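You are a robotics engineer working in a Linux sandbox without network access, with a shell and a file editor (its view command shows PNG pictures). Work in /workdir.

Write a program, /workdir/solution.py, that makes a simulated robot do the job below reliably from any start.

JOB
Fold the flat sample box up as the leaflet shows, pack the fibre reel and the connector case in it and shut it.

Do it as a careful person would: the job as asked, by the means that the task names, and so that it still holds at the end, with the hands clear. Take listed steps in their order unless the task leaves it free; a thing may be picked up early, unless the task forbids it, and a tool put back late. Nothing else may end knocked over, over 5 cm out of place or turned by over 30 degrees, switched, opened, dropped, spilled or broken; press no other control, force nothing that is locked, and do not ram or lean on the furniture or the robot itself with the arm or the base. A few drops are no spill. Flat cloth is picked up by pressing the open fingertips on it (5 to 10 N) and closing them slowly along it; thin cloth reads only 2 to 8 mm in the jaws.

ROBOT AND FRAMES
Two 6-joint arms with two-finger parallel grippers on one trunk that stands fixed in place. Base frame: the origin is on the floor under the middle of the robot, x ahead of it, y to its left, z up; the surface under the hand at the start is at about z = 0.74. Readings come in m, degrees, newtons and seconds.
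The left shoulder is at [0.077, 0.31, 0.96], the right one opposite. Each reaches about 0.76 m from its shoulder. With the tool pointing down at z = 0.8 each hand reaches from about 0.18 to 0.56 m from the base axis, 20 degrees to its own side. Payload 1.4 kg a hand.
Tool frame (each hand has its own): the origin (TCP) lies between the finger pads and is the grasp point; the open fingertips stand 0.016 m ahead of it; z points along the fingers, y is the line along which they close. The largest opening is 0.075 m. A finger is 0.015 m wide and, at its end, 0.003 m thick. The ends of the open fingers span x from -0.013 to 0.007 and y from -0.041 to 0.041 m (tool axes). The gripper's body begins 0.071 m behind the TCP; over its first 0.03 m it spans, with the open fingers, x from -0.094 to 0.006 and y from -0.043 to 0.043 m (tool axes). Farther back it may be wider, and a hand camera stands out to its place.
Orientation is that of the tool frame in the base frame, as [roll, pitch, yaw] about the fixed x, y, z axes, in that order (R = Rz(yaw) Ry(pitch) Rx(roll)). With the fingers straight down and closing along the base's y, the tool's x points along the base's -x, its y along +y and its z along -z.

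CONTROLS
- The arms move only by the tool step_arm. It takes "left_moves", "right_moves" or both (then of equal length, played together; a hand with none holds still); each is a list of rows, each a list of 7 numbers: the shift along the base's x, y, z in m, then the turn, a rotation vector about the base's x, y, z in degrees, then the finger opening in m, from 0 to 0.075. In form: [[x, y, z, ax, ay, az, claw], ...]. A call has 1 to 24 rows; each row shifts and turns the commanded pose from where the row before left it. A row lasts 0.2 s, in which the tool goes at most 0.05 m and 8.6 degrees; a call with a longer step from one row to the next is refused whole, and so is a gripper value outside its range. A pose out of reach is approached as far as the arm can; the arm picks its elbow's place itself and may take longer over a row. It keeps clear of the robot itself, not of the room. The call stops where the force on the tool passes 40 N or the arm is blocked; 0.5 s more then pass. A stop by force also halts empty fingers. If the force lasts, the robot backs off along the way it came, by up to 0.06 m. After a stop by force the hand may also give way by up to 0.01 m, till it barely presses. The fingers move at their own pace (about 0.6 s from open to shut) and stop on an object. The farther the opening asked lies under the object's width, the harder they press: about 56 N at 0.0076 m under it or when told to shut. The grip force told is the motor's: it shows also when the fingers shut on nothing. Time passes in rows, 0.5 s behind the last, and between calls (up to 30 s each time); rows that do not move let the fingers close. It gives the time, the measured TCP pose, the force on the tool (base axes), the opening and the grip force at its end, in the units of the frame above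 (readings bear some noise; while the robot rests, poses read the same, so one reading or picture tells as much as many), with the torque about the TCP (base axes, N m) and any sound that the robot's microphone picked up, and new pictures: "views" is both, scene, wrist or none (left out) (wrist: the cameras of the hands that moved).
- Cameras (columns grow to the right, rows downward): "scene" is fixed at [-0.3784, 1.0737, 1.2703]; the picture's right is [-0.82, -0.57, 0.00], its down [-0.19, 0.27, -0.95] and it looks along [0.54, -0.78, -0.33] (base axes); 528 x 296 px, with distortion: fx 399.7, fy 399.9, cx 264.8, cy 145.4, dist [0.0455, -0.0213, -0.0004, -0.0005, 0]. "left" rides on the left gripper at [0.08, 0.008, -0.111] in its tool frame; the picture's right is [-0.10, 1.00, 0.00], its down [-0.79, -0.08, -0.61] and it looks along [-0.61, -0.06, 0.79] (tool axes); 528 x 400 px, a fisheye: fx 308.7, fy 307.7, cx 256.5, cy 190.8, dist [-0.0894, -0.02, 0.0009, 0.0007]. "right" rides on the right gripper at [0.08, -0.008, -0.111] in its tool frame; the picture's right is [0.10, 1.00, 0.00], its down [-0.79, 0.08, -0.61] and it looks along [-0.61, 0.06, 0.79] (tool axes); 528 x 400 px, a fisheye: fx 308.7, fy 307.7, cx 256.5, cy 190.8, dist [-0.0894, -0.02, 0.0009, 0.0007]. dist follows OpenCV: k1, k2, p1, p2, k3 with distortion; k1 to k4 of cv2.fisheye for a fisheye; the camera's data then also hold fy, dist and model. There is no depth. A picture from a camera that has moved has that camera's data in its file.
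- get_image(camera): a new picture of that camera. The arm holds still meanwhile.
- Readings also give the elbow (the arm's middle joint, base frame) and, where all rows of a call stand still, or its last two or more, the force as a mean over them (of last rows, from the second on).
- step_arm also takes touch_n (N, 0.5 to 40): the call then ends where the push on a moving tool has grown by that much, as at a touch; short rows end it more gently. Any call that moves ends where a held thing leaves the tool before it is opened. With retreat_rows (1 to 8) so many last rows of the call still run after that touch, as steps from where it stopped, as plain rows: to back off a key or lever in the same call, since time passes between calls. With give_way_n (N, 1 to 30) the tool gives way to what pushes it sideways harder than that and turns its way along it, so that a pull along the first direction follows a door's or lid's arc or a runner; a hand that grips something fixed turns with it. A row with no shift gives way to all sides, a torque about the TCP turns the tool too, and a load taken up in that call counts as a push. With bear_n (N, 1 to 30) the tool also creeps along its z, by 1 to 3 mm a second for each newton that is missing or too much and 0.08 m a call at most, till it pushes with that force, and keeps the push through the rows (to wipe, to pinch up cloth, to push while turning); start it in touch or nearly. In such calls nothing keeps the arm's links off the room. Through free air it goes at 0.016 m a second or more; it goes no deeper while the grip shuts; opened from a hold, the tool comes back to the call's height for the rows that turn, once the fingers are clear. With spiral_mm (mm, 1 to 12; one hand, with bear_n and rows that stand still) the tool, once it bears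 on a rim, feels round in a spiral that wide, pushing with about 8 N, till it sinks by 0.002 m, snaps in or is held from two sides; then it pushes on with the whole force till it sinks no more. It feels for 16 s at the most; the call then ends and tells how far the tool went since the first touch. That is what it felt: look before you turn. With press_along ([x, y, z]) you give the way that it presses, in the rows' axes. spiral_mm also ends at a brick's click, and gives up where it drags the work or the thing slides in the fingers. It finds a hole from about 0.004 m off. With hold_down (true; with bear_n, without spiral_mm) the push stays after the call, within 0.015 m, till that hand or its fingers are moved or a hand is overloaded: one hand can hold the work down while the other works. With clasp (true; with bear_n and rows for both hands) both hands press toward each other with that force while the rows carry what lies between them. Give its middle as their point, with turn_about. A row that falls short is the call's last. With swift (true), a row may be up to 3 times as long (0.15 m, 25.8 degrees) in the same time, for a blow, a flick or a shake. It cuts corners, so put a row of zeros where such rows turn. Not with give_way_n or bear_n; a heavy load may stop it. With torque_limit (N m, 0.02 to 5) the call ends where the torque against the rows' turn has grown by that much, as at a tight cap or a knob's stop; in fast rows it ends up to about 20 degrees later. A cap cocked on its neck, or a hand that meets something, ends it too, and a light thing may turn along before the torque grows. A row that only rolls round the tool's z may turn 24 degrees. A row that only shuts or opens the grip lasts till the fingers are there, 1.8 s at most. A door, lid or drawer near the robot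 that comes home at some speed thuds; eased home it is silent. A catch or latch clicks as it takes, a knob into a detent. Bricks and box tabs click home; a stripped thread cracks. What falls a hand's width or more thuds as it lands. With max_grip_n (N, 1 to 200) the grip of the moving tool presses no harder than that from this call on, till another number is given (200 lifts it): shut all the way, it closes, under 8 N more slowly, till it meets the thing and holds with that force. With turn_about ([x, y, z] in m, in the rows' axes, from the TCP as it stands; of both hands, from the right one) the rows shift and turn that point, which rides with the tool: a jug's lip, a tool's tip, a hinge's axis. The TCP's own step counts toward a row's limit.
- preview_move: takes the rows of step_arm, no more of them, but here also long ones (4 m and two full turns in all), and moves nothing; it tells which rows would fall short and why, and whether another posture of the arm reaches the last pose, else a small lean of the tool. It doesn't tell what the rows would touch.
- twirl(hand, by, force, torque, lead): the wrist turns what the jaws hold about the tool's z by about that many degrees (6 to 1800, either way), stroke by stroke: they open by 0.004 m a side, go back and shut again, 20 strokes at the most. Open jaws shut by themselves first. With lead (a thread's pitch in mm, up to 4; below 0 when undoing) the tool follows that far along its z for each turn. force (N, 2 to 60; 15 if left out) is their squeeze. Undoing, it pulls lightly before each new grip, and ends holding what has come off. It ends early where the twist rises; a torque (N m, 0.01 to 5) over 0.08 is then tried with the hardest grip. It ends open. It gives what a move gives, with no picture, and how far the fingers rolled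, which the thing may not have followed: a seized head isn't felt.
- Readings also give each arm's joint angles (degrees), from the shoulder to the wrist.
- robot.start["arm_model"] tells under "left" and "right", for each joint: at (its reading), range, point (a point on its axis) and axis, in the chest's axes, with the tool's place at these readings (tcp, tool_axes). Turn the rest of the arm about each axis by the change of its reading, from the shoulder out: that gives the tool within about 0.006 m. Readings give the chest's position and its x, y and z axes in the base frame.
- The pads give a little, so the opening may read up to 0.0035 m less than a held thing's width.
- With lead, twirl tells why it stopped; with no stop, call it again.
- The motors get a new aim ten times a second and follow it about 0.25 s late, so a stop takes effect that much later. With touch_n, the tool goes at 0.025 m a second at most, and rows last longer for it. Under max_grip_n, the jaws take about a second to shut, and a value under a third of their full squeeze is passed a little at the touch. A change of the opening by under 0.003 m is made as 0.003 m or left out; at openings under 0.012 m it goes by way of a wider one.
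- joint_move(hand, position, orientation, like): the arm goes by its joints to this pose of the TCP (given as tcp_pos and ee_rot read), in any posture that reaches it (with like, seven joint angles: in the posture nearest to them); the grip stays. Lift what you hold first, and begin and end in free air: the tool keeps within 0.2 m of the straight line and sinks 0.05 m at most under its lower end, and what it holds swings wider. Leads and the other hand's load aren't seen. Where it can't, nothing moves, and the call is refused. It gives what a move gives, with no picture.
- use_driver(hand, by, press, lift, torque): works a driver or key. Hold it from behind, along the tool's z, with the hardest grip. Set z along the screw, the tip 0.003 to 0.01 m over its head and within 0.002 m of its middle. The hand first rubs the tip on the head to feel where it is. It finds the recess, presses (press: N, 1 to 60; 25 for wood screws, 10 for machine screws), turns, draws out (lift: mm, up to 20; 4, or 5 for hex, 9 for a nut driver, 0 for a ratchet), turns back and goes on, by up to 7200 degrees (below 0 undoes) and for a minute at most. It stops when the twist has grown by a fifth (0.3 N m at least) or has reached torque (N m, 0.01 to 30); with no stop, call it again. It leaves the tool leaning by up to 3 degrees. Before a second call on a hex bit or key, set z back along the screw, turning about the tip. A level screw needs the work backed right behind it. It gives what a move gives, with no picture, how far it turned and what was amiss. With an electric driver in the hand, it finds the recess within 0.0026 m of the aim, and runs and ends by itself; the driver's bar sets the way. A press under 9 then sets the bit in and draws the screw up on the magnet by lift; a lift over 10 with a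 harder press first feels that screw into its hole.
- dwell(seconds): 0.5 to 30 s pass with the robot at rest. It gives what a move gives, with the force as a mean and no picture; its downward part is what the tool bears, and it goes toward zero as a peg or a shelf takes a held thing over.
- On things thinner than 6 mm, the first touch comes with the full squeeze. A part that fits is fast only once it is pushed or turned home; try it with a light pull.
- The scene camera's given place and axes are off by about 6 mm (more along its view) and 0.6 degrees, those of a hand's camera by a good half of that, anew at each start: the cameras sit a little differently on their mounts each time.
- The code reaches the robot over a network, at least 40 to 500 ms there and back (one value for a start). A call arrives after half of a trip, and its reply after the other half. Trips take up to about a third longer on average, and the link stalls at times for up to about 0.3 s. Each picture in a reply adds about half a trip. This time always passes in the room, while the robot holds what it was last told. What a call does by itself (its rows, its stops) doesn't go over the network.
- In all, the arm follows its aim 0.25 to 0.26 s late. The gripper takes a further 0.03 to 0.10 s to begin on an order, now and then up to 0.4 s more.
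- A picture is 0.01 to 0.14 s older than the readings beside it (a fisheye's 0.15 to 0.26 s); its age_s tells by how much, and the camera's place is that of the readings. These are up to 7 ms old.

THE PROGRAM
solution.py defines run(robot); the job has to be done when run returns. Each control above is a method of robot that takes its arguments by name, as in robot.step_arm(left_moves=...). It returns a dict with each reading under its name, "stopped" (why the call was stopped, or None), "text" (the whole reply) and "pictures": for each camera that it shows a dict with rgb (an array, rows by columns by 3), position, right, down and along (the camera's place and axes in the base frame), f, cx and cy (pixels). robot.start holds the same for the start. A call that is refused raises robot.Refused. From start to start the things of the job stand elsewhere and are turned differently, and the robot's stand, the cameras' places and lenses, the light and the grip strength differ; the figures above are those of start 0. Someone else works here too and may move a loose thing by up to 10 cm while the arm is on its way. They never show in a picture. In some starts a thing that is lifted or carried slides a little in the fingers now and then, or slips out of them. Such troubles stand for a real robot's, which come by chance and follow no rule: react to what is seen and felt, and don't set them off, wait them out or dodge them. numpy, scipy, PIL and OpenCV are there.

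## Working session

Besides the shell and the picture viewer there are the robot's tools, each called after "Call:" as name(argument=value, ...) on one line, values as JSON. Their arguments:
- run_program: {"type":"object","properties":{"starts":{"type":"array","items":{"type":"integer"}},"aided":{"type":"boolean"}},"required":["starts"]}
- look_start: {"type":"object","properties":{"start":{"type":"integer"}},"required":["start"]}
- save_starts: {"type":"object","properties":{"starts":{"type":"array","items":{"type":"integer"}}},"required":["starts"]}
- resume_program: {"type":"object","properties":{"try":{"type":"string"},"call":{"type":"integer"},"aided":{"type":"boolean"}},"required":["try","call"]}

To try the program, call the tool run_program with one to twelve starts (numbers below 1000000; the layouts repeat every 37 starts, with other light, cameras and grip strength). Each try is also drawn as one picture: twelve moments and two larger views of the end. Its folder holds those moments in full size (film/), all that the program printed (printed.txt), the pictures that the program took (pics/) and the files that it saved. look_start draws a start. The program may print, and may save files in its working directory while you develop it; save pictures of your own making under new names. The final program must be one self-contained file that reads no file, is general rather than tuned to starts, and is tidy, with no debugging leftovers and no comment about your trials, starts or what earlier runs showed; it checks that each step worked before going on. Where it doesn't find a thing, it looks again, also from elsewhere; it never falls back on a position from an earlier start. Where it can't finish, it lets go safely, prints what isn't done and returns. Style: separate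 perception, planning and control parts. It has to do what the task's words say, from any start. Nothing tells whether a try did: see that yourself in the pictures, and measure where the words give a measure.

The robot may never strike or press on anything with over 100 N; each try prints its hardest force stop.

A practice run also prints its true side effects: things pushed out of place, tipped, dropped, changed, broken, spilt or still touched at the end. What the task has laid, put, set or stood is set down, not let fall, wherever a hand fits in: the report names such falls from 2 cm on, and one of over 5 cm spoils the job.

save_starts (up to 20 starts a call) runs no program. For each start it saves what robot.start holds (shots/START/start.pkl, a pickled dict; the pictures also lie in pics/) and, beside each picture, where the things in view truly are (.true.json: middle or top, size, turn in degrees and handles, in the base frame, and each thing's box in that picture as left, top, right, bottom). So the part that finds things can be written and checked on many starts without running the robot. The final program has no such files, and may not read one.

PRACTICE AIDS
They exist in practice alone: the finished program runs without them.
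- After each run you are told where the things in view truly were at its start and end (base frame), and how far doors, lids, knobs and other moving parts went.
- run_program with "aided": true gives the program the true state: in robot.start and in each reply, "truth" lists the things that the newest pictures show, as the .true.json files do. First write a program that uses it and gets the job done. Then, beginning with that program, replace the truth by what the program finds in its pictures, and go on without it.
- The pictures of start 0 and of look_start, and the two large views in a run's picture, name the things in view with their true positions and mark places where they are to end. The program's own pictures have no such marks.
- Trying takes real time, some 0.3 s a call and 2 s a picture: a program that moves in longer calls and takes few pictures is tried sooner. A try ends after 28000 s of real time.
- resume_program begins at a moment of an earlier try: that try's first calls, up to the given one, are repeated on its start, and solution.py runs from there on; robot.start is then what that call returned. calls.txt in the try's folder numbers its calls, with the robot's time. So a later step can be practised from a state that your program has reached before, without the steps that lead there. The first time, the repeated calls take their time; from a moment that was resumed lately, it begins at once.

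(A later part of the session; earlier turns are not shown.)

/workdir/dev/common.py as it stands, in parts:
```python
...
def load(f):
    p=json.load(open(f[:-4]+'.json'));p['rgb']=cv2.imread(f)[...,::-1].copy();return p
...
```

```bash
cd /workdir; python3 dev/tr.py 093_start72 672 730; cat src/35_track.py
```

```text
673 r12 [-37  -8  65] F[0 1 3] w0 [408 -39] 22 t0 fr=90 rim=78 in=100 lid=18 flap=68 sL=92 feL=90 beL=96 wL=95 sR=89 feR=90 beR=94 wR=102  
674 r14 [-42  -3   2] F[ 1 -1 14] w0 [408 -39] 22 t0  
675 l14 [ 42 274  33] F[0 0 3] w0 [408 -39] 22 t0  
676 l9 [ 37 258  -5] F[-5  4  6] w0 [408 -39] 22 t0  
677 l7 [ 45 241  -3] F[-1 -2  0] w0 [408 -39] 22 t0  stopped in row 7 (left hand): the force 
678 l19 [ 43 152 106] F[ 0  2 -6] w0 r19 [-42  -2   5] F[ 1 -1  1] w0 [408 -39] 22 t0 bk=13 lid=60  
679 l15 [ 34 135  19] F[-4  6  4] w0 r15 [-42   5   5] F[-1 -2  1] w0 [411 -50] 16 t0 bk=6  
680 l3 [ 33 137  17] F[-3  4  3] w0 r3 [-42   7   5] F[0 0 0] w0 [412 -52] 15 t0 lid=57  
681 l3 [ 33 140  13] F[-3  4  4] w0 r3 [-42   8   5] F[-1 -1  2] w0 [412 -53] 15 t0 lid=56  
682 l5 [ 35 128  41] F[-1  2 -7] w0 r5 [-42   8   7] F[ 1 -2  3] w0 [413 -53] 13 t1 bk=21 lid=51  
683 l4 [ 26 124  56] F[ 0  3 -6] w0 r4 [-43  13   7] F[-1 -2  2] w0 [415 -62] 9 t1 bk=30  
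684 l4 [ 25 130  51] F[-4  5  1] w0 r4 [-41  33   7] F[ 1 -1  2] w0 [414 -84] 6 t1 bk=27 lid=49  
685 l2 [ 25 132  51] F[-5  5  2] w0 r2 [-40  37   7] F[ 0 -1  1] w0 [413 -89] 5 t1  
686 l8 [ 16 171  45] F[-1  0  3] w0 r8 [-37  41   6] F[-3 -1  2] w0 [411 -93] 6 t0 bk=17 lid=39  
687 l13 [ -3 235  86] F[ 5 -2 -3] w0 [411 -95] 6 t0 bk=11 lid=30  
688 r12 [-14  60 106] F[ 0 -1 -3] w0 [411 -95] 6 t0  
689 r14 [-116 -251  230] F[4 0 2] w0 [411 -95] 6 t0  
690 l14 [ 65 185 188] F[ 9 -2  1] w0 [416 -96] 3 t0  
691 l14 [-95 136 146] F[0 2 2] w0 [416 -96] 3 t0  
693 l14 [-78 205 277] F[ 0 -1 -3] w0 [416 -96] 3 t0  
694 l14 [-37 208 186] F[1 0 3] w0 [416 -96] 3 t0  
696 l22 [-43 137 150] F[ 8 -6  2] w0 [416 -96] 3 t0  
699 l10 [ -2 122 139] F[ 7 -6  1] w0 [416 -96] 3 t0  
701 l11 [ 46 144 187] F[-9  4 -3] w0 [416 -96] 3 t0  
704 r13 [-55 -71 275] F[-6 -2 -5] w0 [416 -96] 3 t0  
705 r13 [-103  100  225] F[4 5 3] w0 [416 -96] 3 t0  
707 r11 [-72  47 177] F[5 6 1] w0 [416 -96] 3 t0  
710 r14 [-31   8  97] F[0 1 4] w0 [416 -96] 3 t0  
711 r14 [-62  -7   8] F[-1  0  4] w0 [416 -96] 3 t0  
712 l13 [  6 219 174] F[ 7 -2  1] w0 [416 -96] 3 t0  
713 l12 [-38 252  90] F[ 0 -1  4] w0 [416 -96] 3 t0  
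714 l9 [-42 233  52] F[2 2 4] w0 [416 -96] 3 t0  
715 l2 [-41 230  53] F[1 2 3] w0 [416 -96] 3 t0  
716 l7 [-40 209  52] F[-5  3  3] w0 [416 -97] 3 t0  
717 l12 [-35 196 106] F[ 0  1 -5] w0 r12 [-69  46   7] F[0 0 1] w0 [ 426 -144] 6 t2 bk=15 lid=37  
718 l15 [-35 196  21] F[-3  4  5] w0 r15 [-70  78   7] F[-1 -1  3] w0 [ 433 -172] 9 t5 bk=9 beL=84  
719 l5 [-30 175  53] F[ 0  2 -5] w0 r5 [-71  77   6] F[-1 -1  3] w0 [ 432 -174] 7 t0 bk=13  
720 l4 [-37 155  59] F[-2  4  0] w0 r4 [-70  77   6] F[ 0 -1  1] w0 [ 431 -174] 8 t0 lid=46  
721 l8 [-36 194  32] F[-1 -1  4] w0 r8 [-68  78   5] F[-1  0  3] w0 [ 430 -176] 8 t0 bk=10 lid=34 beL=81  
722 l13 [-30 257  75] F[ 5 -3 -4] w0 [ 430 -176] 8 t0 lid=29  
723 r12 [-60  80  93] F[-1  0 -4] w0 [ 428 -170] 5 t0  
724 r11 [-56 177 165] F[-5 -7 -2] w0 [ 428 -170] 5 t0  
726 r24 [  9 121 163] F[-11  -4  -3] w0 [ 428 -170] 5 t0  
727 l18 [-59 560 188] F[ 0 -1 -4] w0 [ 428 -170] 5 t0  
728 r9 [ 17 110 116] F[10  5  0] w0 [ 428 -170] 5 t0  
730 r17 [-78 108 175] F[7 3 1] w0 [ 428 -170] 5 t0  
NAMES = list(PANELS)
CREASES = NAMES[1:]


def _panel_edges():
    """Points round all panels of the flat blank: place, direction, number of the panel, and whether on a cut edge."""
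    parts = []
    for number, (name, (parent, _, _, outline)) in enumerate(PANELS.items()):
        ring = np.c_[outline, np.full(len(outline), CARD / 2)]
        points, directions = along_segments(zip(ring, np.roll(ring, -1, 0)), 0.0025, 0.001)
        joined = [each for each in PANELS if each == parent or PANELS[each][0] == name]
        cut = np.min([(points[:, :2] @ BORDERS[each][:, :2].T + BORDERS[each][:, 2]).max(1) for each in joined], axis=0) > 0.0006
        parts.append((points, directions, np.full(len(points), number), cut))
    return [np.concatenate(column) for column in zip(*parts)]


EDGE_POINTS, EDGE_DIRECTIONS, EDGE_PANEL, EDGE_CUT = _panel_edges()
RINGS = [spread_out(np.c_[[*panel[3], panel[3][0]], np.full(len(panel[3]) + 1, CARD / 2)], 0.025) for panel in PANELS.values()]
RING_PANEL = np.concatenate([np.full(len(ring), number) for number, ring in enumerate(RINGS)])
RING_POINTS, RING_ENDS = np.concatenate(RINGS), np.cumsum([len(ring) for ring in RINGS])[:-1]
ALL_BORDERS = np.array([np.resize(BORDERS[name], (8, 3)) for name in PANELS])


def family(name):
    """The numbers of a panel and of all that hang on it."""
    return [NAMES.index(name)] + [number for child in CREASES if PANELS[child][0] == name for number in family(child)]


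def posed(poses, panels, points):
    """Points of the flat blank, each moved with its panel."""
    return np.einsum("nij,nj->ni", poses[panels, :3, :3], points) + poses[panels, :3, 3]


def in_sight(poses, panels, points):
    """Which points no other panel hides; poses and points are in the camera's frame."""
    back = inv(poses)
    eyes, rays = back[:, None, :3, 3], points @ back[:, :3, :3].transpose(0, 2, 1)
    shares = (CARD / 2 - eyes[..., 2]) / (rays[..., 2] + 1e-12)
    crossings = (eyes + shares[..., None] * rays)[..., :2]
    inside = (crossings @ ALL_BORDERS[..., :2].transpose(0, 2, 1) + ALL_BORDERS[:, None, :, 2]).max(-1) < 0.0005
    return ~(inside & (shares > 0) & (shares < 0.995) & (panels != np.arange(len(poses))[:, None])).any(0)


class Sight:
    """What a picture says about the box: where there is card, and where there are edges."""

    def __init__(self, picture):
        self.picture, self.view = picture, inv(picture.pose)
        rows, columns = np.indices(picture.grey.shape)
        free = picture.shows(np.stack([columns, rows], -1)) & (cv2.dilate(picture.hidden, np.ones((5, 5))) == 0)
        free &= cv2.dilate(np.uint8(picture.blue | picture.yellow), np.ones((7, 7))) == 0
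        self.free = cv2.erode(np.float32(free), np.ones((5, 5)))
        self.votes = cv2.resize(np.float32(free * (2 * picture.card - 1)), None, fx=0.5, fy=0.5, interpolation=cv2.INTER_AREA)
        shade = np.log(picture.grey + 0.08)
        slope = cv2.Sobel(shade, -1, 1, 0) ** 2 + cv2.Sobel(shade, -1, 0, 1) ** 2
        rough = np.sqrt(cv2.GaussianBlur(slope, (0, 0), 1.3)) / 8
        usual = np.median(np.r_[rough[free & picture.card], 0.008])
        self.rough = np.log(rough / (0.012 + 1.5 * usual) + 0.3)
        self.edges = np.clip(self.rough, -0.6, 1.2) * self.free

    def silhouette(self, poses, scale):
        pixels = self.picture.project(posed(self.view @ poses, RING_PANEL, RING_POINTS))
        mask = np.zeros([int(scale * size) for size in self.free.shape], np.uint8)
        for ring in np.split(np.int32(8 * (scale * (pixels + 0.5) - 0.5)), RING_ENDS):
            cv2.fillPoly(mask, [ring], 1, shift=3)
        return mask

    def cover(self, poses):
        """How much card the panels cover, less what else they cover."""
        return cv2.sumElems(self.votes * self.silhouette(poses, 0.5))[0]

    def edge_fit(self, poses, chosen):
        """How well some points of the model's edges lie on edges of the picture; a crease need not show."""
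        poses = self.view @ poses
        points = posed(poses, EDGE_PANEL[chosen], EDGE_POINTS[chosen])
        seen = in_sight(poses, EDGE_PANEL[chosen], points)
        pixels, cut = self.picture.project(points[seen]), EDGE_CUT[chosen][seen]
        fits = self.picture.sample(self.edges, pixels)
        taken = np.zeros(self.edges.shape, np.float32)
        columns, rows = np.clip(np.rint(pixels), 0, np.array(taken.shape[::-1]) - 1).astype(int).T
        np.add.at(taken, (rows, columns), 1)
        crowd = cv2.boxFilter(taken, -1, (5, 5), normalize=False)[rows, columns]
        return (np.where(cut, fits, np.maximum(fits, 0)) * np.minimum(1, 1.7 / crowd)).sum()

    def measure(self, poses, reach):
        """Look across the model's edges. Returns for all that are in sight: panel, point of the flat blank,
        pixel found, direction of the search times its weight, and whether anything was found."""
        picture, local = self.picture, self.view @ poses
        points = posed(local, EDGE_PANEL, EDGE_POINTS)
        directions = np.einsum("nij,nj->ni", local[EDGE_PANEL, :3, :3], EDGE_DIRECTIONS)
        facing = np.sign((local[EDGE_PANEL, :3, 2] * points).sum(1))
        directions *= -facing[:, None]
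        outward = np.cross(directions, points / norm(points, axis=1)[:, None])
        outward /= norm(outward, axis=1)[:, None] + 1e-9
        face = CARD / 2 * np.sign((local[EDGE_PANEL, :3, 2] * outward).sum(1))
        rims = EDGE_POINTS + face[:, None] * UP
        beyond = picture.project(posed(local, EDGE_PANEL, rims) + 0.008 * norm(points, axis=1)[:, None] * outward)
        outer = picture.sample(self.silhouette(poses, 1), beyond) == 0
        seen = in_sight(local, EDGE_PANEL, points) & (picture.sample(self.free, picture.project(points)) > 0.9)
        parts = []
        for chosen, flat, image, kind, least, weight in ((seen & outer, rims, picture.warmth, "edge", 0.03, 1.0),
                                                         (seen & ~outer & EDGE_CUT, EDGE_POINTS, -self.rough, "line", 0.1, 0.4)):
            found, normals, hit = search_across(picture, image, IDENTITY, posed(local, EDGE_PANEL, flat)[chosen],
                                                directions[chosen], reach, kind, least)
            if kind == "line":
                hit &= picture.sample(self.rough, found) > 0.1
            parts.append((EDGE_PANEL[chosen], flat[chosen], found, weight * normals, hit))
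        return [np.concatenate(column) for column in zip(*parts)]


class Tracker:
    """Fits the pose of the box and the angles of its creases to pictures, after a move that should have
    turned the box `before` into the `expected` one by working on some creases.

    A state is x, y and heading of the box and then all angles, in mm and degrees. A rocked box lies on its lid."""

    def __init__(self, before, expected, worked, rocked):
        self.sights, self.rocked = [], rocked
        expected = expected.folded({name: 0 for name in CREASES if abs(expected.angle(name)) < 8 and name not in ("lid", "back")})
        self.prior = self.state_of(expected)
        self.change = np.r_[0, 0, 0, (self.prior - self.state_of(before))[3:]]
        spreads = {name: 3 if abs(expected.angle(name)) > 4 else 1.5 for name in CREASES}
        for name in worked:
            change, parent = abs(expected.angle(name) - before.angle(name)), PANELS[name][0]
            for each in CREASES:
                if PANELS[each][0] == name or each == parent and abs(expected.angle(each)) > 4:
                    spreads[each] = max(spreads[each], min(change, 10))
            spreads[name] = max(spreads[name], np.clip(change, 6, 15))
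        self.spreads = np.array([12, 12, 5, *spreads.values()], float)

    @staticmethod
    def state_of(box):
        return np.r_[1000 * box.pose[:2, 3], np.degrees(heading(box.pose)), [box.angle(name) for name in CREASES]]

    @staticmethod
    def box_of(state):
        return Box(on_table(*state[:2] / 1000, np.radians(state[2])), zip(CREASES, state[3:]))

    def poses(self, state):
        motions = panel_poses(dict(zip(CREASES, state[3:])))
        pose = on_table(*state[:2] / 1000, np.radians(state[2]))
        return (pose @ rocking(motions) if self.rocked else pose) @ np.array([motions[name] for name in NAMES])

    def score(self, state, edges=None):
        poses = self.poses(state)
        score = -6 * np.log1p(((state - self.prior) / self.spreads)[3:] ** 2 / 2).sum()
        for sight in self.sights:
            score += 0.25 * sight.cover(poses) + (0 if edges is None else sight.edge_fit(poses, edges))
        return score

    def slide(self, state, steps):
        """Shift and turn the box while that makes its outline fit better."""
        moves = np.array([move for move in product((-1, 0, 1), repeat=3) if 0 < np.count_nonzero(move) < 3]) * (1, 1, 0.35)
        best = self.score(state)
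        for step in steps:
            for _ in range(12):
                tried = state + np.pad(step * moves, ((0, 0), (0, len(CREASES))))
                scores = [self.score(each) for each in tried]
                if max(scores) <= best:
                    break
                best, state = max(scores), tried[np.argmax(scores)]
        return state

    def scan(self, state, name, span):
        """The state with the best angle of one crease."""
        index = 3 + CREASES.index(name)
        edges = np.isin(EDGE_PANEL, family(name) + [NAMES.index(PANELS[name][0])])
        low, step = (-65 if "ear" in kind(name) else -5), 0.42 / FOLDS.get(kind(name), (0.04,))[0] ** 0.6
        angles = state[index] + step * np.arange(-(span // step), span // step + 1)
        tried = [np.r_[state[:index], angle, state[index + 1:]] for angle in angles if low < angle < 135 or angle == state[index]]
        return max(tried, key=lambda each: self.score(each, edges))

    def unbend(self, state):
        """The state with the best share of the lid's rise between its own crease and the back wall's."""
        way = np.r_[0, 0, 0, [(name == "back") - (name == "lid") for name in CREASES]]
        tried = [self.scan(self.scan(state + change * way, "lid", 10), "flap", 25) for change in range(-28, 29, 7)]
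        return max(tried, key=lambda each: self.score(each, EDGE_PANEL >= 0))

    def roam(self):
        """Take the box to have been pushed away from where it was expected."""
        shifts = np.pad(list(product(range(-120, 121, 30), range(-120, 121, 30), (0, -15, 15, -30, 30))), ((0, 0), (0, len(CREASES))))
        likely = sorted(self.prior + shifts, key=self.score)[-4:]
        self.prior = max((self.slide(state, (12, 5)) for state in likely), key=self.score)

    def search(self):
        """Find the state roughly; it may lie anywhere between how the box was before and how it is expected."""
        for sight in self.sights:
            sight.view = inv(sight.picture.pose)
        state = self.slide(self.prior, (12, 5))
        if abs(self.change).max() > 1:
            state = max((state - share * self.change for share in np.arange(-0.2, 1.01, 0.05)),
                        key=lambda each: self.score(each, EDGE_PANEL >= 0))
        for wide, steps in ((8, (5, 2)), (1.2, (2,))):
            state = self.slide(state, steps)
            for name, spread in zip(CREASES, self.spreads[3:]):
                if spread > 2:
                    state = self.scan(state, name, wide * spread)
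            if wide > 2 and self.spreads[3 + CREASES.index("back")] > 5:
                state = self.unbend(state)
        return state

    def refine(self, state):
        """Fit the state, and small errors of the cameras' poses, to the edges."""
        count, scale = len(state), np.r_[0.001, 0.001, 0.001, 0.004, 0.004, 0.004]
        x, views = np.r_[state, np.zeros(6 * len(self.sights))], [inv(sight.picture.pose) for sight in self.sights]
        for reach in (5, 4, 3, 2):
            measures = [sight.measure(self.poses(x[:count]), reach) for sight in self.sights]

            def misfit(x):
                poses, errors = self.poses(x[:count]), []
                for sight, view, error, (panels, points, found, normals, hit) in zip(
                        self.sights, views, x[count:].reshape(-1, 6), measures):
                    sight.view = from_vector(scale * error) @ view
                    errors.append(((sight.picture.project(posed(sight.view @ poses, panels, points)) - found) * normals).sum(1) * hit)
                return np.concatenate(errors)

            for _ in range(2):
                errors = misfit(x)
                slopes = np.array([misfit(x + 0.01 * unit) - errors for unit in np.eye(len(x))]).T / 0.01
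                weights = 0.3 / (1 + (errors / (0.25 * reach)) ** 2)
                away = np.r_[x[:count] - self.prior, x[count:]]
                pull = 1 / np.r_[self.spreads ** 2 + away[:count] ** 2 / 3, np.ones(len(x) - count)]
                doubt = inv(slopes.T * weights @ slopes + np.diag(pull))
                x = x - doubt @ (slopes.T @ (weights * errors) + pull * away)
            errors = misfit(x)
        panels, hits = (np.concatenate([measure[column] for measure in measures]) for column in (0, 4))
        return Fit(self.box_of(x[:count]), dict(zip(CREASES, np.sqrt(np.diag(doubt))[3:])), panels, hits & (abs(errors) < 1))

    def fit(self, picture):
        """The box as it shows in this and the earlier pictures."""
        self.sights.append(Sight(picture))
        fit = self.refine(self.search())
        if fit.quality() < 0.55:
            prior = self.prior
            self.roam()
            elsewhere = self.refine(self.search())
            if elsewhere.quality() > fit.quality() + 0.08:
                return elsewhere
            self.prior = prior
        return fit


class Fit:
    """A box found in pictures: the standard errors of its angles, and which of the edge points sought were there."""

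    def __init__(self, box, doubts, panels, fitted):
        self.box, self.doubts, self.panels, self.fitted = box, doubts, panels, fitted

    def quality(self, name="floor"):
        fitted = self.fitted[np.isin(self.panels, family(name))]
        return fitted.sum() / (len(fitted) + 8)
```

```bash
cd /workdir; cat src/60_plan.py src/15_hull.py; sed -n 200,334p src/64_steps.py
```

```text
# ---------------------------------------------------------------------------
# Planning
# ---------------------------------------------------------------------------

HOVER = 0.06        # height from which the hands come down on their work
HOPELESS = -0.02   # leeway below which an option is not judged any further
AMPLE = 0.015       # leeway beyond which more is of no use


def stance(camera_side, lean=0, roll=0):
    """Tool orientation, fingers down. camera_side is the heading of the tool's x in degrees;
    lean tips the hand toward its camera, roll toward its +y finger."""
    return rz(camera_side) @ rx(180) @ ry(-lean) @ rx(roll)


def tilted(direction, angle, camera_side):
    """Tool orientation with the hand tipped by an angle toward a heading."""
    return turn(rz(direction)[:, 1], np.radians(angle)) @ stance(camera_side)


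def placed(point, rotation, at=(0, 0, TIP)):
    """Tool pose that puts its point `at` on a point."""
    return frame(np.asarray(point) - rotation @ at, rotation)


def lowest_corner(rotation):
    """The point of the shut fingertips that meets a level surface."""
    corners = np.array(list(product((-0.005, 0.007), (-0.003, 0.003), [TIP])))
    weights = np.exp(-(corners - corners[0]) @ rotation[2] / 0.0004)
    return weights @ corners / weights.sum()


def other(hand):
    return HANDS[hand == "left"]


def rest_pose(hand):
    return frame((0.31, 0.38 if hand == "left" else -0.38, 0.955), stance(180))


class Room:
    """Frames on the table's near edge and on the leaflet's foot, with x pointing away from the robot."""

    def __init__(self, edge, leaflet):
        self.edge, self.leaflet = edge, leaflet

    def inside(self, point):
        """How far a point lies inside the table's edge."""
        return (point - self.edge[:3, 3]) @ self.edge[:3, 0]

    def leaflet_gap(self, balls):
        x, y, z = apply(inv(self.leaflet), balls[:, :3]).T
        sides = np.array([0.47 * z - 0.88 * x, abs(y) - 0.215, z - 0.27])
        return (norm(np.maximum(sides, 0), axis=0) + np.minimum(sides.max(0), 0) - balls[:, 3]).min()


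class Item:
    """A thing to be packed: a block or a disc at a pose on the table."""

    SIZES = {"reel": np.array([0.054, 0.054, 0.026]), "case": np.array([0.081, 0.047, 0.024])}

    def __init__(self, name, pose):
        self.name, self.pose, self.size = name, pose, self.SIZES[name]

    def seen_at(self, pose):
        """Take a pose from a picture, which cannot tell one end of the case from the other, nor how the reel is turned."""
        turned = wrap(2 * (heading(pose) - heading(self.pose))) / 2 * (self.name == "case")
        self.pose = frame(pose[:3, 3], turn(UP, heading(self.pose) + turned))

    def lies_in(self, box):
        return (abs(self.balls(inv(box.pose) @ self.pose)[:, :2]) < (HALF_X - 0.013, HALF_Y - 0.018)).all()

    def gap(self, balls):
        local = carried(inv(self.pose), balls)
        return gap_to_block(local, self.size * (-0.5, -0.5, 0), self.size * (0.5, 0.5, 1))

    def balls(self, pose):
        """Balls that fill the item at a pose."""
        if self.name == "reel":
            spots = [0.015 * rz(angle)[:2, 0] for angle in range(0, 360, 60)]
        else:
            spots = product((-0.031, -0.01, 0.01, 0.031), (-0.014, 0.014))
        return carried(pose, np.array([(x, y, 0.012, 0.012) for x, y in spots]))

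    def gap_to_outline(self, points):
        """Distance in plan to the convex outline of some points."""
        borders = ConvexHull(points[:, :2]).equations
        reach = 0.027 if self.name == "reel" else abs(borders[:, :2] @ self.pose[:2, :2]) @ self.size[:2] / 2
        return (borders[:, :2] @ self.pose[:2, 3] + borders[:, 2] - reach).max()


class Reach:
    """What one hand would do at some goals: its leeway and the room that its arm would take."""

    def __init__(self, hand, leeway, balls=None, sent=None, share=1.0, stretch=0.0):
        self.hand, self.leeway, self.balls, self.sent = hand, leeway, balls, sent
        self.share, self.stretch = share, stretch

    def leeway_to(self, reach):
        return min(gap_between(self.balls, reach.balls) - 0.008, gap_between(self.sent, reach.sent) - 0.02)


class Planner:
    """Chooses stances and ways that keep clear of the robot, the room, the box and the items.
    The poses of packed items are in the box's frame."""

    def __init__(self, rig, room, box):
        self.rig, self.room, self.box = rig, room, box
        self.items, self.packed, self.tried = {}, {}, []

    def leeway(self, balls, sent, box, touched):
        gaps = [gap_to_block(sent, *BODY_BLOCKS.transpose(1, 0, 2)[:, :, None]) - 0.02,
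                self.room.leaflet_gap(balls) - 0.012,
                (balls[BULK, 2] - balls[BULK, 3]).min() - TABLE_Z - 0.004,
                box.gap(balls[BULK]), 2 * box.gap(balls[FINGERS], touched)]
        gaps += [item.gap(balls) for name, item in self.items.items() if name not in touched]
        return min(gaps + [2 * item.gap(carried(inv(box.pose), balls)) + 0.005 for item in self.packed.values()])

    def reach(self, hand, goals, box=None, touched=()):
        """Judge goals for one hand; `touched` names what its fingers are meant to meet."""
        model, leeway, share = self.rig.model(hand), 1.0, 1.0
        joints = []
        for goal in goals:
            joints.append(model.joints(goal.pose))
            leeway = min(leeway, 0.0015 * (joint_room(joints[-1]) - 2))
            if leeway < 0:
                return Reach(hand, leeway - 0.05)
        hovering = [model.joints(frame(HOVER * UP) @ goal.pose) for goal in goals[:1] + goals[1:][-1:]]
        leeway = min(leeway, 0.003 * (min(map(joint_room, hovering)) - 1))
        balls, guarded = [], []
        for goal, q in zip(goals, joints):
            strain, given = strain_for(hand, q, goal.wrench)
            balls.append(model.hull(q, goal.width))
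            sent = hull(hand, q + strain, goal.width)
            guarded += [sent[GUARDED], hull(hand, q, 0)[GUARDED]]
            leeway = min(leeway, 0.003 * joint_room(q + strain),
                         self.leeway(balls[-1], sent, goal.box or box or self.box, touched))
            share = min(share, given)
            if leeway < HOPELESS:
                return Reach(hand, leeway)
        guarded += [hull(hand, q, 0)[GUARDED] for q in hovering if len(goals) > 1]
        stretch = max(0, 60 - np.degrees(min(q[2] for q in joints)))
        return Reach(hand, leeway, np.concatenate(balls), np.concatenate(guarded), share, stretch)

    def standing(self, hand, q, width):
        """The room that a hand takes in free air."""
        return Reach(hand, 1.0, self.rig.model(hand).hull(q, width), hull(hand, q, width)[GUARDED])

    def parked(self, hand):
        """The room that a hand takes where it is."""
        servo = self.rig.servos[hand]
        here = self.standing(hand, servo.q, servo.width)
        here.sent = np.r_[here.sent, hull(hand, servo.q + servo.strain, servo.width)[GUARDED]]
        return here

    @staticmethod
    def worth(reach, cost, beside=None):
        leeway = reach.leeway
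        if beside is not None and reach.balls is not None:
            leeway = min(leeway, reach.leeway_to(beside))
        return min(leeway, AMPLE) + 3 * min(leeway, 0) - cost

    def ranked(self, hand, options, box=None, touched=(), beside=None):
        """Options (anything with key goals and a cost) as (worth, option, reach), best first."""
        judged = [(option, self.reach(hand, option.keys(), box, touched)) for option in options]
        ranking = [(self.worth(reach, self.cost(option) + 0.03 * (1 - reach.share) + option.FINE * reach.stretch, beside),
                    option, reach) for option, reach in judged]
        return sorted(ranking, key=lambda entry: -entry[0])

    def cost(self, option):
        """An option costs more if one like it has been tried in this step, evidently in vain."""
        return option.cost + 0.003 * sum(stroke.resembles(option) for stroke in self.tried)

    def best_pair(self, firsts, seconds, cost=lambda a, b: 0):
        """The best two options, one from each ranking, that can be carried out side by side."""
        best = (-np.inf, None, None)
        for worth_a, a, reach_a in firsts:
            for worth_b, b, reach_b in seconds:
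                bound = min(worth_a, worth_b) + 0.3 * max(worth_a, worth_b) - cost(a, b)
                if bound > best[0] and reach_a.balls is not None and reach_b.balls is not None:
                    apart = reach_a.leeway_to(reach_b)
                    worth = bound + min(apart - AMPLE, 0) + 3 * min(apart, 0)
                    if worth > best[0]:
                        best = (worth, a, b)
        return best

    def viewpoints(self, hand, focus, groups, stances):
        """Poses from which a hand's camera looks at a focus, as (share seen of some groups of points,
        goal, joint angles). A stance is (camera side, lean, roll, distance)."""
        rig, beside, found = self.rig, self.parked(other(hand)), []
        lens = rig.first_pictures[hand]
        for camera, lean, roll, distance in stances:
            goal = Goal(placed(focus, stance(camera, lean, roll), (-0.008, 0, distance)), rig.servos[hand].width)
            q = rig.model(hand).joints(goal.pose)
            if joint_room(q) < 4:
                continue
            here = self.standing(hand, q, goal.width)
            if min(self.leeway(here.balls, here.balls, self.box, ()), here.leeway_to(beside)) < 0.012:
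                continue
            view = inv(rig.camera(hand, q))
            balls = carried(view, np.r_[here.balls, beside.balls])
            balls = balls[norm(balls[:, :3], axis=1) > balls[:, 3] + 0.03]
            shares = []
            for points in groups:
                points = apply(view, points)
                along = balls[:, :3] @ (points / norm(points, axis=1)[:, None]).T
                hit = (along > 0) & ((balls[:, :3] ** 2).sum(1)[:, None] - along ** 2 < balls[:, 3:] ** 2)
                shares.append((lens.shows(lens.project(points), 14) & ~(hit & (along < norm(points, axis=1))).any(0)).mean())
            found.append((np.mean(shares), goal, q))
        return found

    def route(self, hand, end, width):
        """Joint angles by way of which a hand gets to the angles `end`, and the leeway that they lack."""
        model, start = self.rig.model(hand), self.rig.servos[hand].aim
        beside = self.parked(other(hand))

        def raised(q, height):
            pose = model.tool(q)
            inward = np.r_[sided(hand, frame(JOINT_POINTS[0]))[:2, 3] - pose[:2, 3], 0]
            higher = [model.joints(frame(height * UP + share * inward) @ pose) for share in (0, 0.07, 0.15)]
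            return next((angles for angles in higher if joint_room(angles) > 1), q)

        def free(q):
            here = self.standing(hand, q, width)
            balls = here.balls
            return min(self.leeway(balls, balls, self.box, ()), self.box.gap(balls), here.leeway_to(beside),
                       (balls[FINGERS, 2] - balls[FINGERS, 3]).min() - TABLE_Z)

        def lack(way):
            joints = spread_out([start, *way, end], np.radians(4))
            tips = np.array([model.tool(q)[:3, 3] for q in joints])
            wanted = np.minimum(ends + 0.25 * cdist(tips, tips[[0, -1]]) - 0.003, 0.02).min(1)
            return max(need - free(q) for need, q in zip(wanted, joints))

        def ways():
            yield []
            for height in (0.05, 0.11, 0.17):
                yield [raised(start, height), raised(end, height)]
            rest = model.joints(rest_pose(hand))
            for height in (0.04, 0.12):
                first, last = raised(start, height), raised(end, height)
                yield [first, np.r_[first[:5], last[5]], last]
                yield [first, np.r_[last[:5], first[5]], last]
                yield [first, np.r_[rest[:5], first[5]], np.r_[rest[:5], last[5]], last]
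            for length, direction in product((0.06, 0.13), range(0, 360, 45)):
                first, last = (model.joints(frame(length * (rz(direction)[:, 0] + 0.3 * UP)) @ model.tool(q)) for q in (start, end))
                if joint_room(first) > 1:
                    yield [first, raised(first, 0.06), raised(end, 0.06)]
                if joint_room(last) > 1:
                    yield [raised(start, 0.06), raised(last, 0.06), last]

        ends, best = np.array([free(start), free(end)]), ([], np.inf)
        for count, way in enumerate(ways()):
            best = min(best, (way + [end], lack(way)), key=lambda entry: entry[1])
            if best[1] <= (0 if count < 9 else 0.006):
                break
        return best[0], max(best[1], -ends[1])


def _balls(a, b, radius, count):
    return [(*point, radius) for point in np.linspace(a, b, count)]


FINGER_BALLS = np.array(
    _balls((-0.002, 0.001, 0.012), (0.003, 0.001, 0.012), 0.004, 2)
    + _balls((-0.011, 0.002, 0.001), (0.002, 0.002, 0.001), 0.005, 2)
    + _balls((-0.022, 0.003, -0.014), (0, 0.003, -0.014), 0.007, 3)
    + _balls((-0.036, 0.008, -0.033), (-0.003, 0.008, -0.033), 0.010, 3)
    + _balls((-0.05, 0.013, -0.052), (-0.005, 0.013, -0.052), 0.012, 3))
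CAMERA_BALLS = np.array([(0.093, 0, -0.126, 0.028)] + _balls((0, 0, -0.125), (0.055, 0, -0.125), 0.01, 3))
PALM_BALLS = np.array([(x, y, -0.076, 0.021) for x in (-0.078, -0.044, -0.01) for y in (-0.029, 0, 0.029)]
                      + _balls((-0.044, 0, -0.11), (-0.044, 0, -0.18), 0.034, 4))
LINK_BALLS = {
    1: np.array(_balls(JOINT_POINTS[1] + (0, 0, 0.08), JOINT_POINTS[2], 0.044, 5)),
    2: np.array(_balls(JOINT_POINTS[2] + (-0.05, 0, 0.02), JOINT_POINTS[3], 0.038, 7)
                + _balls(JOINT_POINTS[3] - (0, 0.015, 0), JOINT_POINTS[3] + (0, 0.015, 0), 0.038, 2)),
    3: np.array(_balls(JOINT_POINTS[4] + (0.012, 0, 0), JOINT_POINTS[4] - (0.055, 0, 0), 0.036, 3)
                + [(*(JOINT_POINTS[4] - (0.025, 0, 0.035)), 0.032)]),
}
FINGERS = slice(0, 2 * len(FINGER_BALLS))
BULK = slice(FINGERS.stop, None)
GUARDED = slice(FINGERS.stop + len(CAMERA_BALLS), None)
BODY_BLOCKS = np.array([[(-0.09, -0.435, 0.79), (0.162, 0.435, 0.865)],
                        [(-0.08, -0.08, 0), (0.08, 0.08, 0.79)],
                        [(-0.09, -0.04, 0.86), (0, 0.04, 2)]])


def carried(pose, balls):
    return np.concatenate([apply(pose, balls[:, :3]), balls[:, 3:]], axis=1)


def hull(hand, q, width):
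    """Balls (x, y, z, radius) that fill an arm: fingers, camera, palm, then the links."""
    motions = link_motions(q)
    finger = FINGER_BALLS + (0, width / 2, 0, 0)
    tool = np.concatenate([finger, finger * (1, -1, 1, 1), CAMERA_BALLS, PALM_BALLS])
    balls = np.concatenate([carried(motions[-1] @ TOOL_AT_ZERO, tool)]
                           + [carried(motions[link], own) for link, own in LINK_BALLS.items()])
    return balls if hand == "left" else balls * (1, -1, 1, 1)


def gap_between(a, b):
    return (cdist(a[:, :3], b[:, :3]) - a[:, 3:] - b[:, 3]).min()


def gap_to_block(balls, low, high):
    beyond = np.maximum(low - balls[:, :3], balls[:, :3] - high)
    return (np.sqrt((np.maximum(beyond, 0) ** 2).sum(-1)) + np.minimum(beyond.max(-1), 0) - balls[:, 3]).min()


        """Rank grips on the walls; a wall that hangs over the table's edge is better left alone."""
        options = list(options)
        for option in options:
            option.cost += 0.3 * max(0, 0.015 - self.planner.room.inside(option.goal(box.pose).pose[:3, 3]))
        return self.planner.ranked(hand, options, box, SIDES + ["front", "rim", "inner"])

    def square(self, box, name, present=None):
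        """A grip on a wall that sets it upright."""
        ranking = [self.carries(hand, Carry.options(hand, box, name, [box.pose]), box)[0] for hand in HANDS]
        return Plan(*max(ranking, key=lambda entry: entry[0])[:2])

    def detour(self, box, pose, stops):
        """The first of two moves that bring the box to a pose by way of one of some stops, and the ease of both."""
        def length(start, end):
            return norm(end[:3, 3] - start[:3, 3]) + 0.1 * abs(wrap(heading(end) - heading(start)))

        for stop in sorted(stops, key=lambda stop: length(box.pose, stop) + length(stop, pose))[:60]:
            onward = self.mover(box.at(stop), pose)[0]
            ease, move = self.mover(box, stop) if onward > 0 else (-1, None)
            if ease > 0:
                return min(ease, onward), move
        return -1.0, None

    def place_for(self, box, steps, focus, detours=5):
        """How well the box can lie for some steps, and the move that brings it there (None to stay).
        Where no near place will do, it may take a second move."""
        best, yaw = (self.worth(box, steps, -1) + 0.003 + min(0, self.room_for(box) - 0.01), None), heading(box.pose)

        def effort(pose):
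            x, y, _ = apply(pose, (*focus, 0))
            return (0.01 * norm(pose[:3, 3] - box.pose[:3, 3]) + 0.02 * np.hypot(x - 0.38, 0.5 * (y - 0.02))
                    + 0.005 * abs(np.sin(heading(pose))) + 0.002 * (not self.walls(box) and abs(wrap(heading(pose) - yaw)) > 0.02))

        for far, turns, enough in ((False, range(-3, 4), GOOD), (True, range(-7, 9), 0.004)):
            if far and (best[0] > -0.002 or not detours):
                break
            yaws = [np.pi * (round(yaw / np.pi) + each / 8) for each in turns]
            if not self.walls(box):
                yaws = [yaw] + [each for each in yaws if abs(each - yaw) > 0.15]
            poses = [self.off_leaflet(box, on_table(x, y, each) @ frame((-focus[0], -focus[1], 0)))
                     for each in yaws for x in np.arange(0.26, 0.52, 0.03) for y in np.arange(-0.26 if far else -0.12, 0.24, 0.07)]
            stops = [pose for pose in poses if far and self.room_for(box.at(pose)) > 0.012]
            for pose in sorted(stops if far else poses, key=effort):
                if best[0] > enough - effort(pose):
                    break
                room = self.room_for(box.at(pose))
                loss = effort(pose) + 0.3 * max(0, 0.03 - room)
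                worth = self.worth(box.at(pose), steps, best[0] + loss) - loss if room > 0.012 else -1
                if worth > max(best[0], -0.004 if far else -1):
                    ease, move = self.mover(box, pose)
                    if far and ease < 0 and detours:
                        (ease, move), detours = self.detour(box, pose, stops), detours - 1
                    best = max(best, (min(worth, ease + 0.004), move), key=lambda entry: entry[0])
        return best

    def transfer(self, box, item, targets):
        """The best way to bring an item to one of some (pose, cost) targets."""
        planner, ranking = self.planner, []
        for hand in HANDS:
            grasps = [Transfer(hand, item, grasp, item.pose, cost) for grasp, cost in Transfer.grasps(item)]
            grasps = [entry[1] for entry in planner.ranked(hand, grasps, box, [item.name])[:8] if entry[0] > -0.03]
            options = [Transfer(hand, item, each.grasp, target, each.cost + cost) for each in grasps for target, cost in targets]
            ranking += planner.ranked(hand, options, box, [item.name])
        best, tried = Plan(-0.05), []
        vias = [None] + [box.point(*(0.17 * rz(angle)[:2, 0]), 0) for angle in range(0, 360, 45)]
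        for worth, move, _ in sorted(ranking, key=lambda entry: -entry[0]):
            rotation = (move.target @ move.grasp)[:3, :3]
            if worth > best.worth + 0.004 and len(tried) < 10 and all(norm(rotation - each) > 0.5 for each in tried):
                tried.append(rotation)
                for via in vias:
                    cost, way = self.carrying_way(box, move, via, worth - best.worth - 0.001)
                    if way:
                        best, move.way = Plan(worth - cost, move), way
        return best

    def places_in(self, box, item):
        """Where an item may lie in the box: along one of its walls, and opposite to what is in it already."""
        spots = np.array([(0.036, 0.002), (-0.036, 0.002), (0, 0.032), (0, -0.029)])
        for packed in self.planner.packed.values():
            spots = [max([*spots, *product((-0.045, 0.045), (-0.03, 0.033))], key=lambda spot: min(
                packed.gap(np.array([(*spot, 0.012, 0.027)])), 0.008) - 0.1 * norm(spot))]
        return [(box.pose @ frame((x, y, CARD), rz(angle)), 0.002 * (x == 0)) for x, y in spots
                for angle in (range(0, 360, 30) if item.name == "reel" else (90, 270) if x else (0, 180))]

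    def pack(self, box, name, present=None):
        """The way of an item into a box whose lid does not stand between them."""
        item = self.planner.items[name]
        x, y, _ = apply(inv(box.pose), item.pose[:3, 3])
        return Plan() if y > 0.8 * abs(x) else self.transfer(box, item, self.places_in(box, item))

    def draw_near(self, item):
        """The best way to slide an item toward the right shoulder by a press on its top; None if there is none."""
        planner, options = self.planner, []
        toward = np.degrees(np.arctan2(-0.3 - item.pose[1, 3], 0.06 - item.pose[0, 3]))
        ends = [apply(item.pose, (x * item.size[0], 0, item.size[2])) for x in ((-0.25, 0.25) if item.name == "case" else (0,))]
        for swerve, length in product((0, 30, -30, 60, -60), (0.12, 0.08)):
            shift = length * rz(toward + swerve)[:, 0]
            loads = np.concatenate([item.balls(frame(share * shift) @ item.pose) for share in np.linspace(0.2, 1, 5)])
            gaps = [each.gap(loads) for each in planner.items.values() if each is not item]
            if min(gaps + [planner.box.gap(loads), planner.room.inside(item.pose[:3, 3] + shift) - 0.05]) > 0.01:
                options += [Drag("right", max(ends, key=lambda end: end @ shift) + np.outer((0, 1), shift), tilted(toward, angle, toward + camera),
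                                 0.0001 * (angle + abs(swerve)) - 0.1 * length)
                            for angle, camera in product((10, 25, 35, 43), (0, 90, -90, 180))]
        return next((drag for worth, drag, _ in planner.ranked("right", options, None, [item.name]) if worth > -0.03), None)

    def carrying_way(self, box, move, via, limit):
        """Poses on which an item is carried as low as can be, and their cost; no poses if that passes a limit."""
        planner, item, model = self.planner, move.item, self.planner.rig.model(move.hand)
        ends = [item.pose[:3, 3] * (1, 1, 0), move.target[:3, 3] * (1, 1, 0)]
        points = spread_out(np.array(ends[:1] + [via * (1, 1, 0)] + ends[1:] if via is not None else ends), 0.015)
        poses = [frame(point + TABLE_Z * UP, blend(item.pose, move.target, min(t, 1))[:3, :3])
                 for point, t in zip(points, np.linspace(0, 1.6, len(points)))]

        def clear(pose, height):
            q = model.joints(move.goal(pose, 0, height).pose)
            if joint_room(q) < 1:
                return False
            hand, load = model.hull(q, item.size[1]), item.balls(frame(height * UP) @ pose)
            gaps = [planner.leeway(hand, hand, box, [item.name]), box.gap(load), planner.room.leaflet_gap(load)]
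            gaps += [each.gap(carried(inv(box.pose), load)) for each in planner.packed.values()]
            return min(gaps + [each.gap(load) for each in planner.items.values() if each is not item]) > 0.004

        heights, cost = [], 0.0 if via is None else 0.002
        for pose in poses[::-1]:
            heights.append(next((height for height in (0.014, 0.04, 0.056, 0.09) if clear(pose, height)), 9))
            cost += 0.02 * max(0, heights[-1] - 0.056) + 0.002 * (planner.room.inside(pose[:3, 3]) < 0.02)
            if cost > limit:
                return cost, []
        heights = maximum_filter1d(heights[::-1], 5)
        joints = [model.joints(move.goal(pose, 0, height).pose) for pose, height in zip(poses, heights)]
        if min(map(joint_room, joints)) < 0.5 or abs(np.diff(joints, axis=0)).max() > 1.0:
            return cost, []
        return cost, [frame(height * UP) @ pose for pose, height in zip(poses, heights)]
```

```bash
cd /workdir; python3 - <<'E'
import pickle,glob,numpy as np
for run in sorted(glob.glob('/workdir/runs/09[23]_*')):
    try: log=pickle.load(open(run+'/log.pkl','rb'))
    except Exception: continue
    S=[e for e in log if e[1]=='step_arm']
    for i,e in enumerate(S):
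        n,name,kw,r,st=e
        if r.get('stopped') or 'out of reach' in r['text']:
            hs=''.join(h[0] for h in('left','right') if h+'_moves' in kw)
            msg=r.get('stopped') or ' / '.join(l[:5]+l[58:130] for l in r['text'].split('\n') if 'out of reach' in l)
            print(run[-11:],n,hs,'Fz l',*[f"{x[3]['left_force'][2]:.0f}" for x in S[i-1:i+2]],'r',*[f"{x[3]['right_force'][2]:.0f}" for x in S[i-1:i+2]],msg[:110])
E
python3 - <<'E'
import pickle
log=pickle.load(open('/workdir/runs/093_start72/log.pkl','rb'))
for e in log:
    if e[0] in (567,677): print(e[3]['text'][:1500]);print()
E
```

```text
092_start40 425 lr Fz l 5 2 -2 r 16 2 10 stopped in row 8 (left hand): the force on the tool passed its limit at 40 N (the readings are from after the 
092_start46 454 l Fz l -4 0 -1 r 18 17 -4 left row 11 (row 11: the arm would meet the other arm; short by 0.009 m and 5
093_start37 230 lr Fz l 15 14 1 r 16 16 21 left row 2 (row 2: the arm would meet the other arm; short by 0.005 m and 0.0
093_start37 244 r Fz l -1 -0 -0 r 33 6 22 stopped in row 2 (right hand): the force on the tool passed its limit at 40 N (the readings are from after the
093_start37 442 l Fz l 4 1 1 r 15 4 1 stopped in row 9 (left hand): the force on the tool passed its limit at 47 N (the readings are from after the 
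093_start37 601 r Fz l -2 -1 -2 r -2 -2 -1 right row 11 (row 11: joint 4 at its end (1 is at the shoulder); short by 0.0
093_start37 608 r Fz l -1 0 -0 r 6 0 -3 stopped in row 10 (right hand): the held thing left the tool; the commanded pose is now the measured one
093_start37 614 l Fz l -2 2 2 r 1 1 2 left row 1 (row 1: the arm would meet the other arm; short by 0.003 m and 0.0
093_start37 893 r Fz l 2 0 -1 r 23 3 -4 stopped in row 1 (right hand): the force on the tool passed its limit at 40 N (the readings are from after the
093_start44 133 r Fz l -3 0 1 r -2 0 3 stopped in row 13 (right hand): the held thing left the tool; the commanded pose is now the measured one
093_start44 336 l Fz l -1 4 3 r 16 3 1 stopped in row 10 (left hand): the force on the tool passed its limit at 40 N (the readings are from after the
093_start44 623 r Fz l 2 1 2 r -3 0 1 right row 6 (row 6: the arm would meet the other arm; short by 0.018 m and 6.
093_start47 464 l Fz l -10 0 1 r -2 -1 -0 stopped in row 4 (left hand): the held thing left the tool; the commanded pose is now the measured one
093_start49 382 l Fz l 22 4 3 r -2 0 -0 stopped in row 2 (left hand): the force on the tool passed its limit at 40 N (the readings are from after the 
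093_start49 383 l Fz l 4 3 3 r 0 -0 -1 stopped in row 4 (left hand): the force on the tool passed its limit at 40 N (the readings are from after the 
093_start49 384 l Fz l 3 3 -5 r -0 -1 0 stopped in row 3 (left hand): the force on the tool passed its limit at 40 N (the readings are from after the 
093_start56 273 l Fz l 1 1 1 r 14 15 -5 left row 16 (row 16: the arm would meet the other arm; short by 0.009 m and 5
093_start56 290 l Fz l -5 -2 -4 r -4 -3 1 left row 5 (row 5: the arm would meet the other arm; short by 0.004 m and 0.0
093_start58 134 r Fz l -2 -2 -3 r 0 2 2 right row 3 (row 3: the arm would meet the other arm; short by 0.008 m and 0.
093_start58 138 lr Fz l 7 0 -6 r 2 -0 9 stopped in row 4 (right hand): the force on the tool passed its limit at 40 N (the readings are from after the
093_start58 315 l Fz l 1 0 1 r 15 15 -3 left row 14 (row 14: the arm would meet the other arm; short by 0.009 m and 5
093_start58 339 r Fz l 1 1 -3 r 1 3 2 right row 6 (row 6: the arm would meet the other arm; short by 0.005 m and 0.
093_start58 349 l Fz l -4 -3 -3 r -4 -4 2 left row 6 (row 6: the arm would meet the other arm; short by 0.021 m and 6.0
093_start58 645 l Fz l -3 -4 -4 r -4 -3 -3 left row 8 (row 8: joint 4 at its end (1 is at the shoulder); short by 0.021 
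093_start62 235 lr Fz l 12 11 3 r 19 19 4 left row 3 (row 3: the arm would meet the other arm; short by 0.004 m and 0.0
093_start62 236 lr Fz l 11 3 3 r 19 4 4 stopped in row 5 (right hand): the arm was blocked (hand on something outside); the commanded pose is now the 
093_start62 237 l Fz l 3 3 3 r 4 4 -4 left row 1 (row 1: the arm would meet the other arm; short by 0.016 m and 1.0
093_start62 239 l Fz l 3 -2 -3 r -4 -4 1 left row 4 (row 4: the arm would meet the other arm; short by 0.019 m and 0.0
093_start62 427 lr Fz l 8 2 17 r 15 2 0 stopped in row 9 (left hand): the held thing left the tool; the commanded pose is now the measured one
093_start62 436 l Fz l 8 0 -3 r 8 2 -1 stopped in row 7 (left hand): the held thing left the tool; the commanded pose is now the measured one
093_start62 624 r Fz l -3 -3 1 r 0 -2 -3 right row 3 (row 3: joint 4 at its end (1 is at the shoulder); short by 0.011
093_start62 641 l Fz l -4 -4 -4 r 21 21 -4 left row 4 (row 4: the arm would meet the other arm; short by 0.01 m and 0.0 
093_start66 150 lr Fz l 20 19 29 r 15 14 4 right row 3 (row 3: the arm would meet the other arm; short by 0.004 m and 0.
093_start66 159 l Fz l 3 4 3 r -1 -1 3 stopped in row 13 (left hand): the force on the tool passed its limit at 45 N (the readings are from after the
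093_start66 267 lr Fz l -2 0 -2 r 15 2 3 stopped in row 4 (right hand): the arm was blocked; the commanded pose is now the measured one
093_start66 304 r Fz l -4 -3 2 r 11 -3 -3 right row 6 (row 6: the arm would meet the other arm; short by 0.006 m and 0.
093_start66 363 lr Fz l -0 1 10 r 2 2 3 left row 1 (row 1: the arm would meet the other arm; short by 0.028 m and 7.0
093_start68 430 lr Fz l 12 3 7 r 17 4 18 stopped in row 9 (left hand): the force on the tool passed its limit at 40 N (the readings are from after the 
093_start68 439 lr Fz l -2 4 18 r 17 4 10 stopped in row 9 (left hand): the held thing left the tool; the commanded pose is now the measured one
093_start68 520 lr Fz l -3 0 -2 r 16 3 10 stopped in row 4 (left hand): the force on the tool passed its limit at 40 N (the readings are from after the 
093_start72 274 l Fz l -5 -2 -2 r -4 -4 1 left row 6 (row 6: the arm would meet the other arm; short by 0.019 m and 8.0
093_start72 286 r Fz l 0 1 2 r 0 1 1 right row 1 (row 1: the arm would meet the other arm; short by 0.013 m and 2.
093_start72 287 l Fz l 1 2 3 r 1 1 18 left row 8 (row 8: the arm would meet the other arm; short by 0.006 m and 2.0
093_start72 567 r Fz l 20 19 20 r -0 2 3 right row 5 (row 5: the arm would meet the other arm; short by 0.006 m and 1.
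093_start72 568 l Fz l 19 20 -3 r 2 3 2 left row 1 (row 1: the arm would meet the other arm; short by 0.01 m and 1.0 
093_start72 574 l Fz l 2 4 3 r 4 -0 4 stopped in row 16 (left hand): the arm was blocked (hand on something outside); the commanded pose is now the 
093_start72 677 l Fz l 6 -0 -6 r 13 4 1 stopped in row 7 (left hand): the force on the tool passed its limit at 40 N (the readings are from after the 
093_start72 726 r Fz l -4 -3 -4 r -2 -3 -2 right row 17 (row 17: joint 4 at its end (1 is at the shoulder); short by 0.0
093_start73 412 lr Fz l 16 4 8 r 10 2 5 stopped in row 10 (right hand): the force on the tool passed its limit at 40 N (the readings are from after th
time_s: 1312.4
left_tcp_pos: [0.437, 0.0481, 0.7583]
left_ee_rot: [-177.7, -30.3, -107.6]
left_force: [-3.3, 2.5, 19.3]
left_moment: [0.21, 0.01, 0.02]
left_width: 0.0
left_grip_force: 22.9
left_joint angles: [18.2, 53.6, 0.0, 90.4, 33.0, 59.8, 92.0]
left_elbow: [0.2809, 0.227, 1.1169]
right_tcp_pos: [0.3452, -0.0305, 0.9217]
right_ee_rot: [-162.9, -1.5, -100.5]
right_force: [0.7, 0.1, 1.9]
right_moment: [-0.02, 0.13, -0.01]
right_width: 0.0
right_grip_force: 14.3
right_joint angles: [53.0, 29.5, 0.0, 82.6, 61.3, 105.9, -27.7]
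right_elbow: [0.1503, -0.1801, 1.1901]
right hand out of reach, approached as far as the arm can: row 5 (row 5: the arm would meet the other arm; short by 0.006 m and 1.0 degrees)
right joints allow a turn about the tool's z of: [150.0, -90.0]
chest position: [-0.0003, -0.0001, 0.9601]
chest axes: [[1.0, 0.0, 0.0003], [0.0, 1.0, 0.0], [-0.0003, 0.0, 1.0]]

time_s: 1588.5
left_tcp_pos: [0.3601, 0.2112, 0.7529]
left_ee_rot: [-134.2, 1.6, -158.7]
left_force: [-0.5, -2.2, -0.3]
left_moment: [0.08, 0.01, -0.01]
left_width: 0.0
left_grip_force: 0.1
left_joint angles: [-7.2, 36.4, 0.0, 133.8, -5.7, 46.4, 19.7]
left_elbow: [0.2351, 0.3221, 1.1729]
right_tcp_pos: [0.3807, -0.0654, 0.7565]
right_ee_rot: [153.3, 3.9, -162.4]
right_force: [0.5, -0.7, 4.2]
right_moment: [0.0, -0.05, 0.01]
right_width: 0.0
right_grip_force: 16.4
right_joint angles: [24.8, 46.1, 0.0, 97.5, 28.8, 64.0, 8.0]
right_elbow: [0.2509, -0.2121, 1.1429]
left joints allow a turn about the tool's z of: [140.0, -100.0]
chest position: [-0.0001, -0.0002, 0.9601]
chest axes: [[1.0, 0.0, 0.0001], [0.0, 1.0, 0.0], [-0.0001, 0.0, 1.0]]
stops so far: 2, the hardest at 40 N
stopped in row 7 (left hand): the force on the tool passed its limit at 40 N (the readings are from after the stop); the commanded pose is now the measured one
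```

```bash
cd /workdir; cp solution.py dev/wrapper.py; cat > solution.py <<'E'
import numpy as np
def run(robot):
    def go(tag,**k):
        r=robot.step_arm(**k)
        print(tag,'L',r['left_tcp_pos'],'R',r['right_tcp_pos'],np.round(r['right_force']),np.round(r['left_force']),[l[58:] for l in r['text'].split('\n') if 'out of reach' in l],r['stopped'])
    def rows(x,y,z,n): return [[x,y,z,0,0,0,0]]*n
    Z=rows(0,0,0,2)
    go('zero',right_moves=Z,left_moves=Z)
    go('in',right_moves=rows(0,.03,0,5))
    go('out',right_moves=rows(0,-.03,0,5))
    go('reach and back in one',right_moves=rows(.04,0,0,10)+rows(-.04,0,0,10))
    go('zero',right_moves=Z)
    go('reach',right_moves=rows(.04,0,0,10))
    go('zero',right_moves=Z)
    go('zero',right_moves=Z)
    go('back',right_moves=rows(-.04,0,0,5))
    go('left in',left_moves=rows(0,-.04,0,8))
    go('meet and back in one',right_moves=rows(0,.03,0,11)+rows(0,-.03,0,11))
    go('zero',right_moves=Z)
    go('meet',right_moves=rows(0,.03,0,11))
    go('zero',right_moves=Z)
    go('zero',right_moves=Z)
    go('back',right_moves=rows(0,-.03,0,4))
    go('both meet',right_moves=rows(0,.02,0,8),left_moves=rows(0,-.02,0,8))
    go('zero',right_moves=Z,left_moves=Z)
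    go('both back',right_moves=rows(0,-.02,0,8),left_moves=rows(0,.02,0,8))
E
```

```text
(no output)
```

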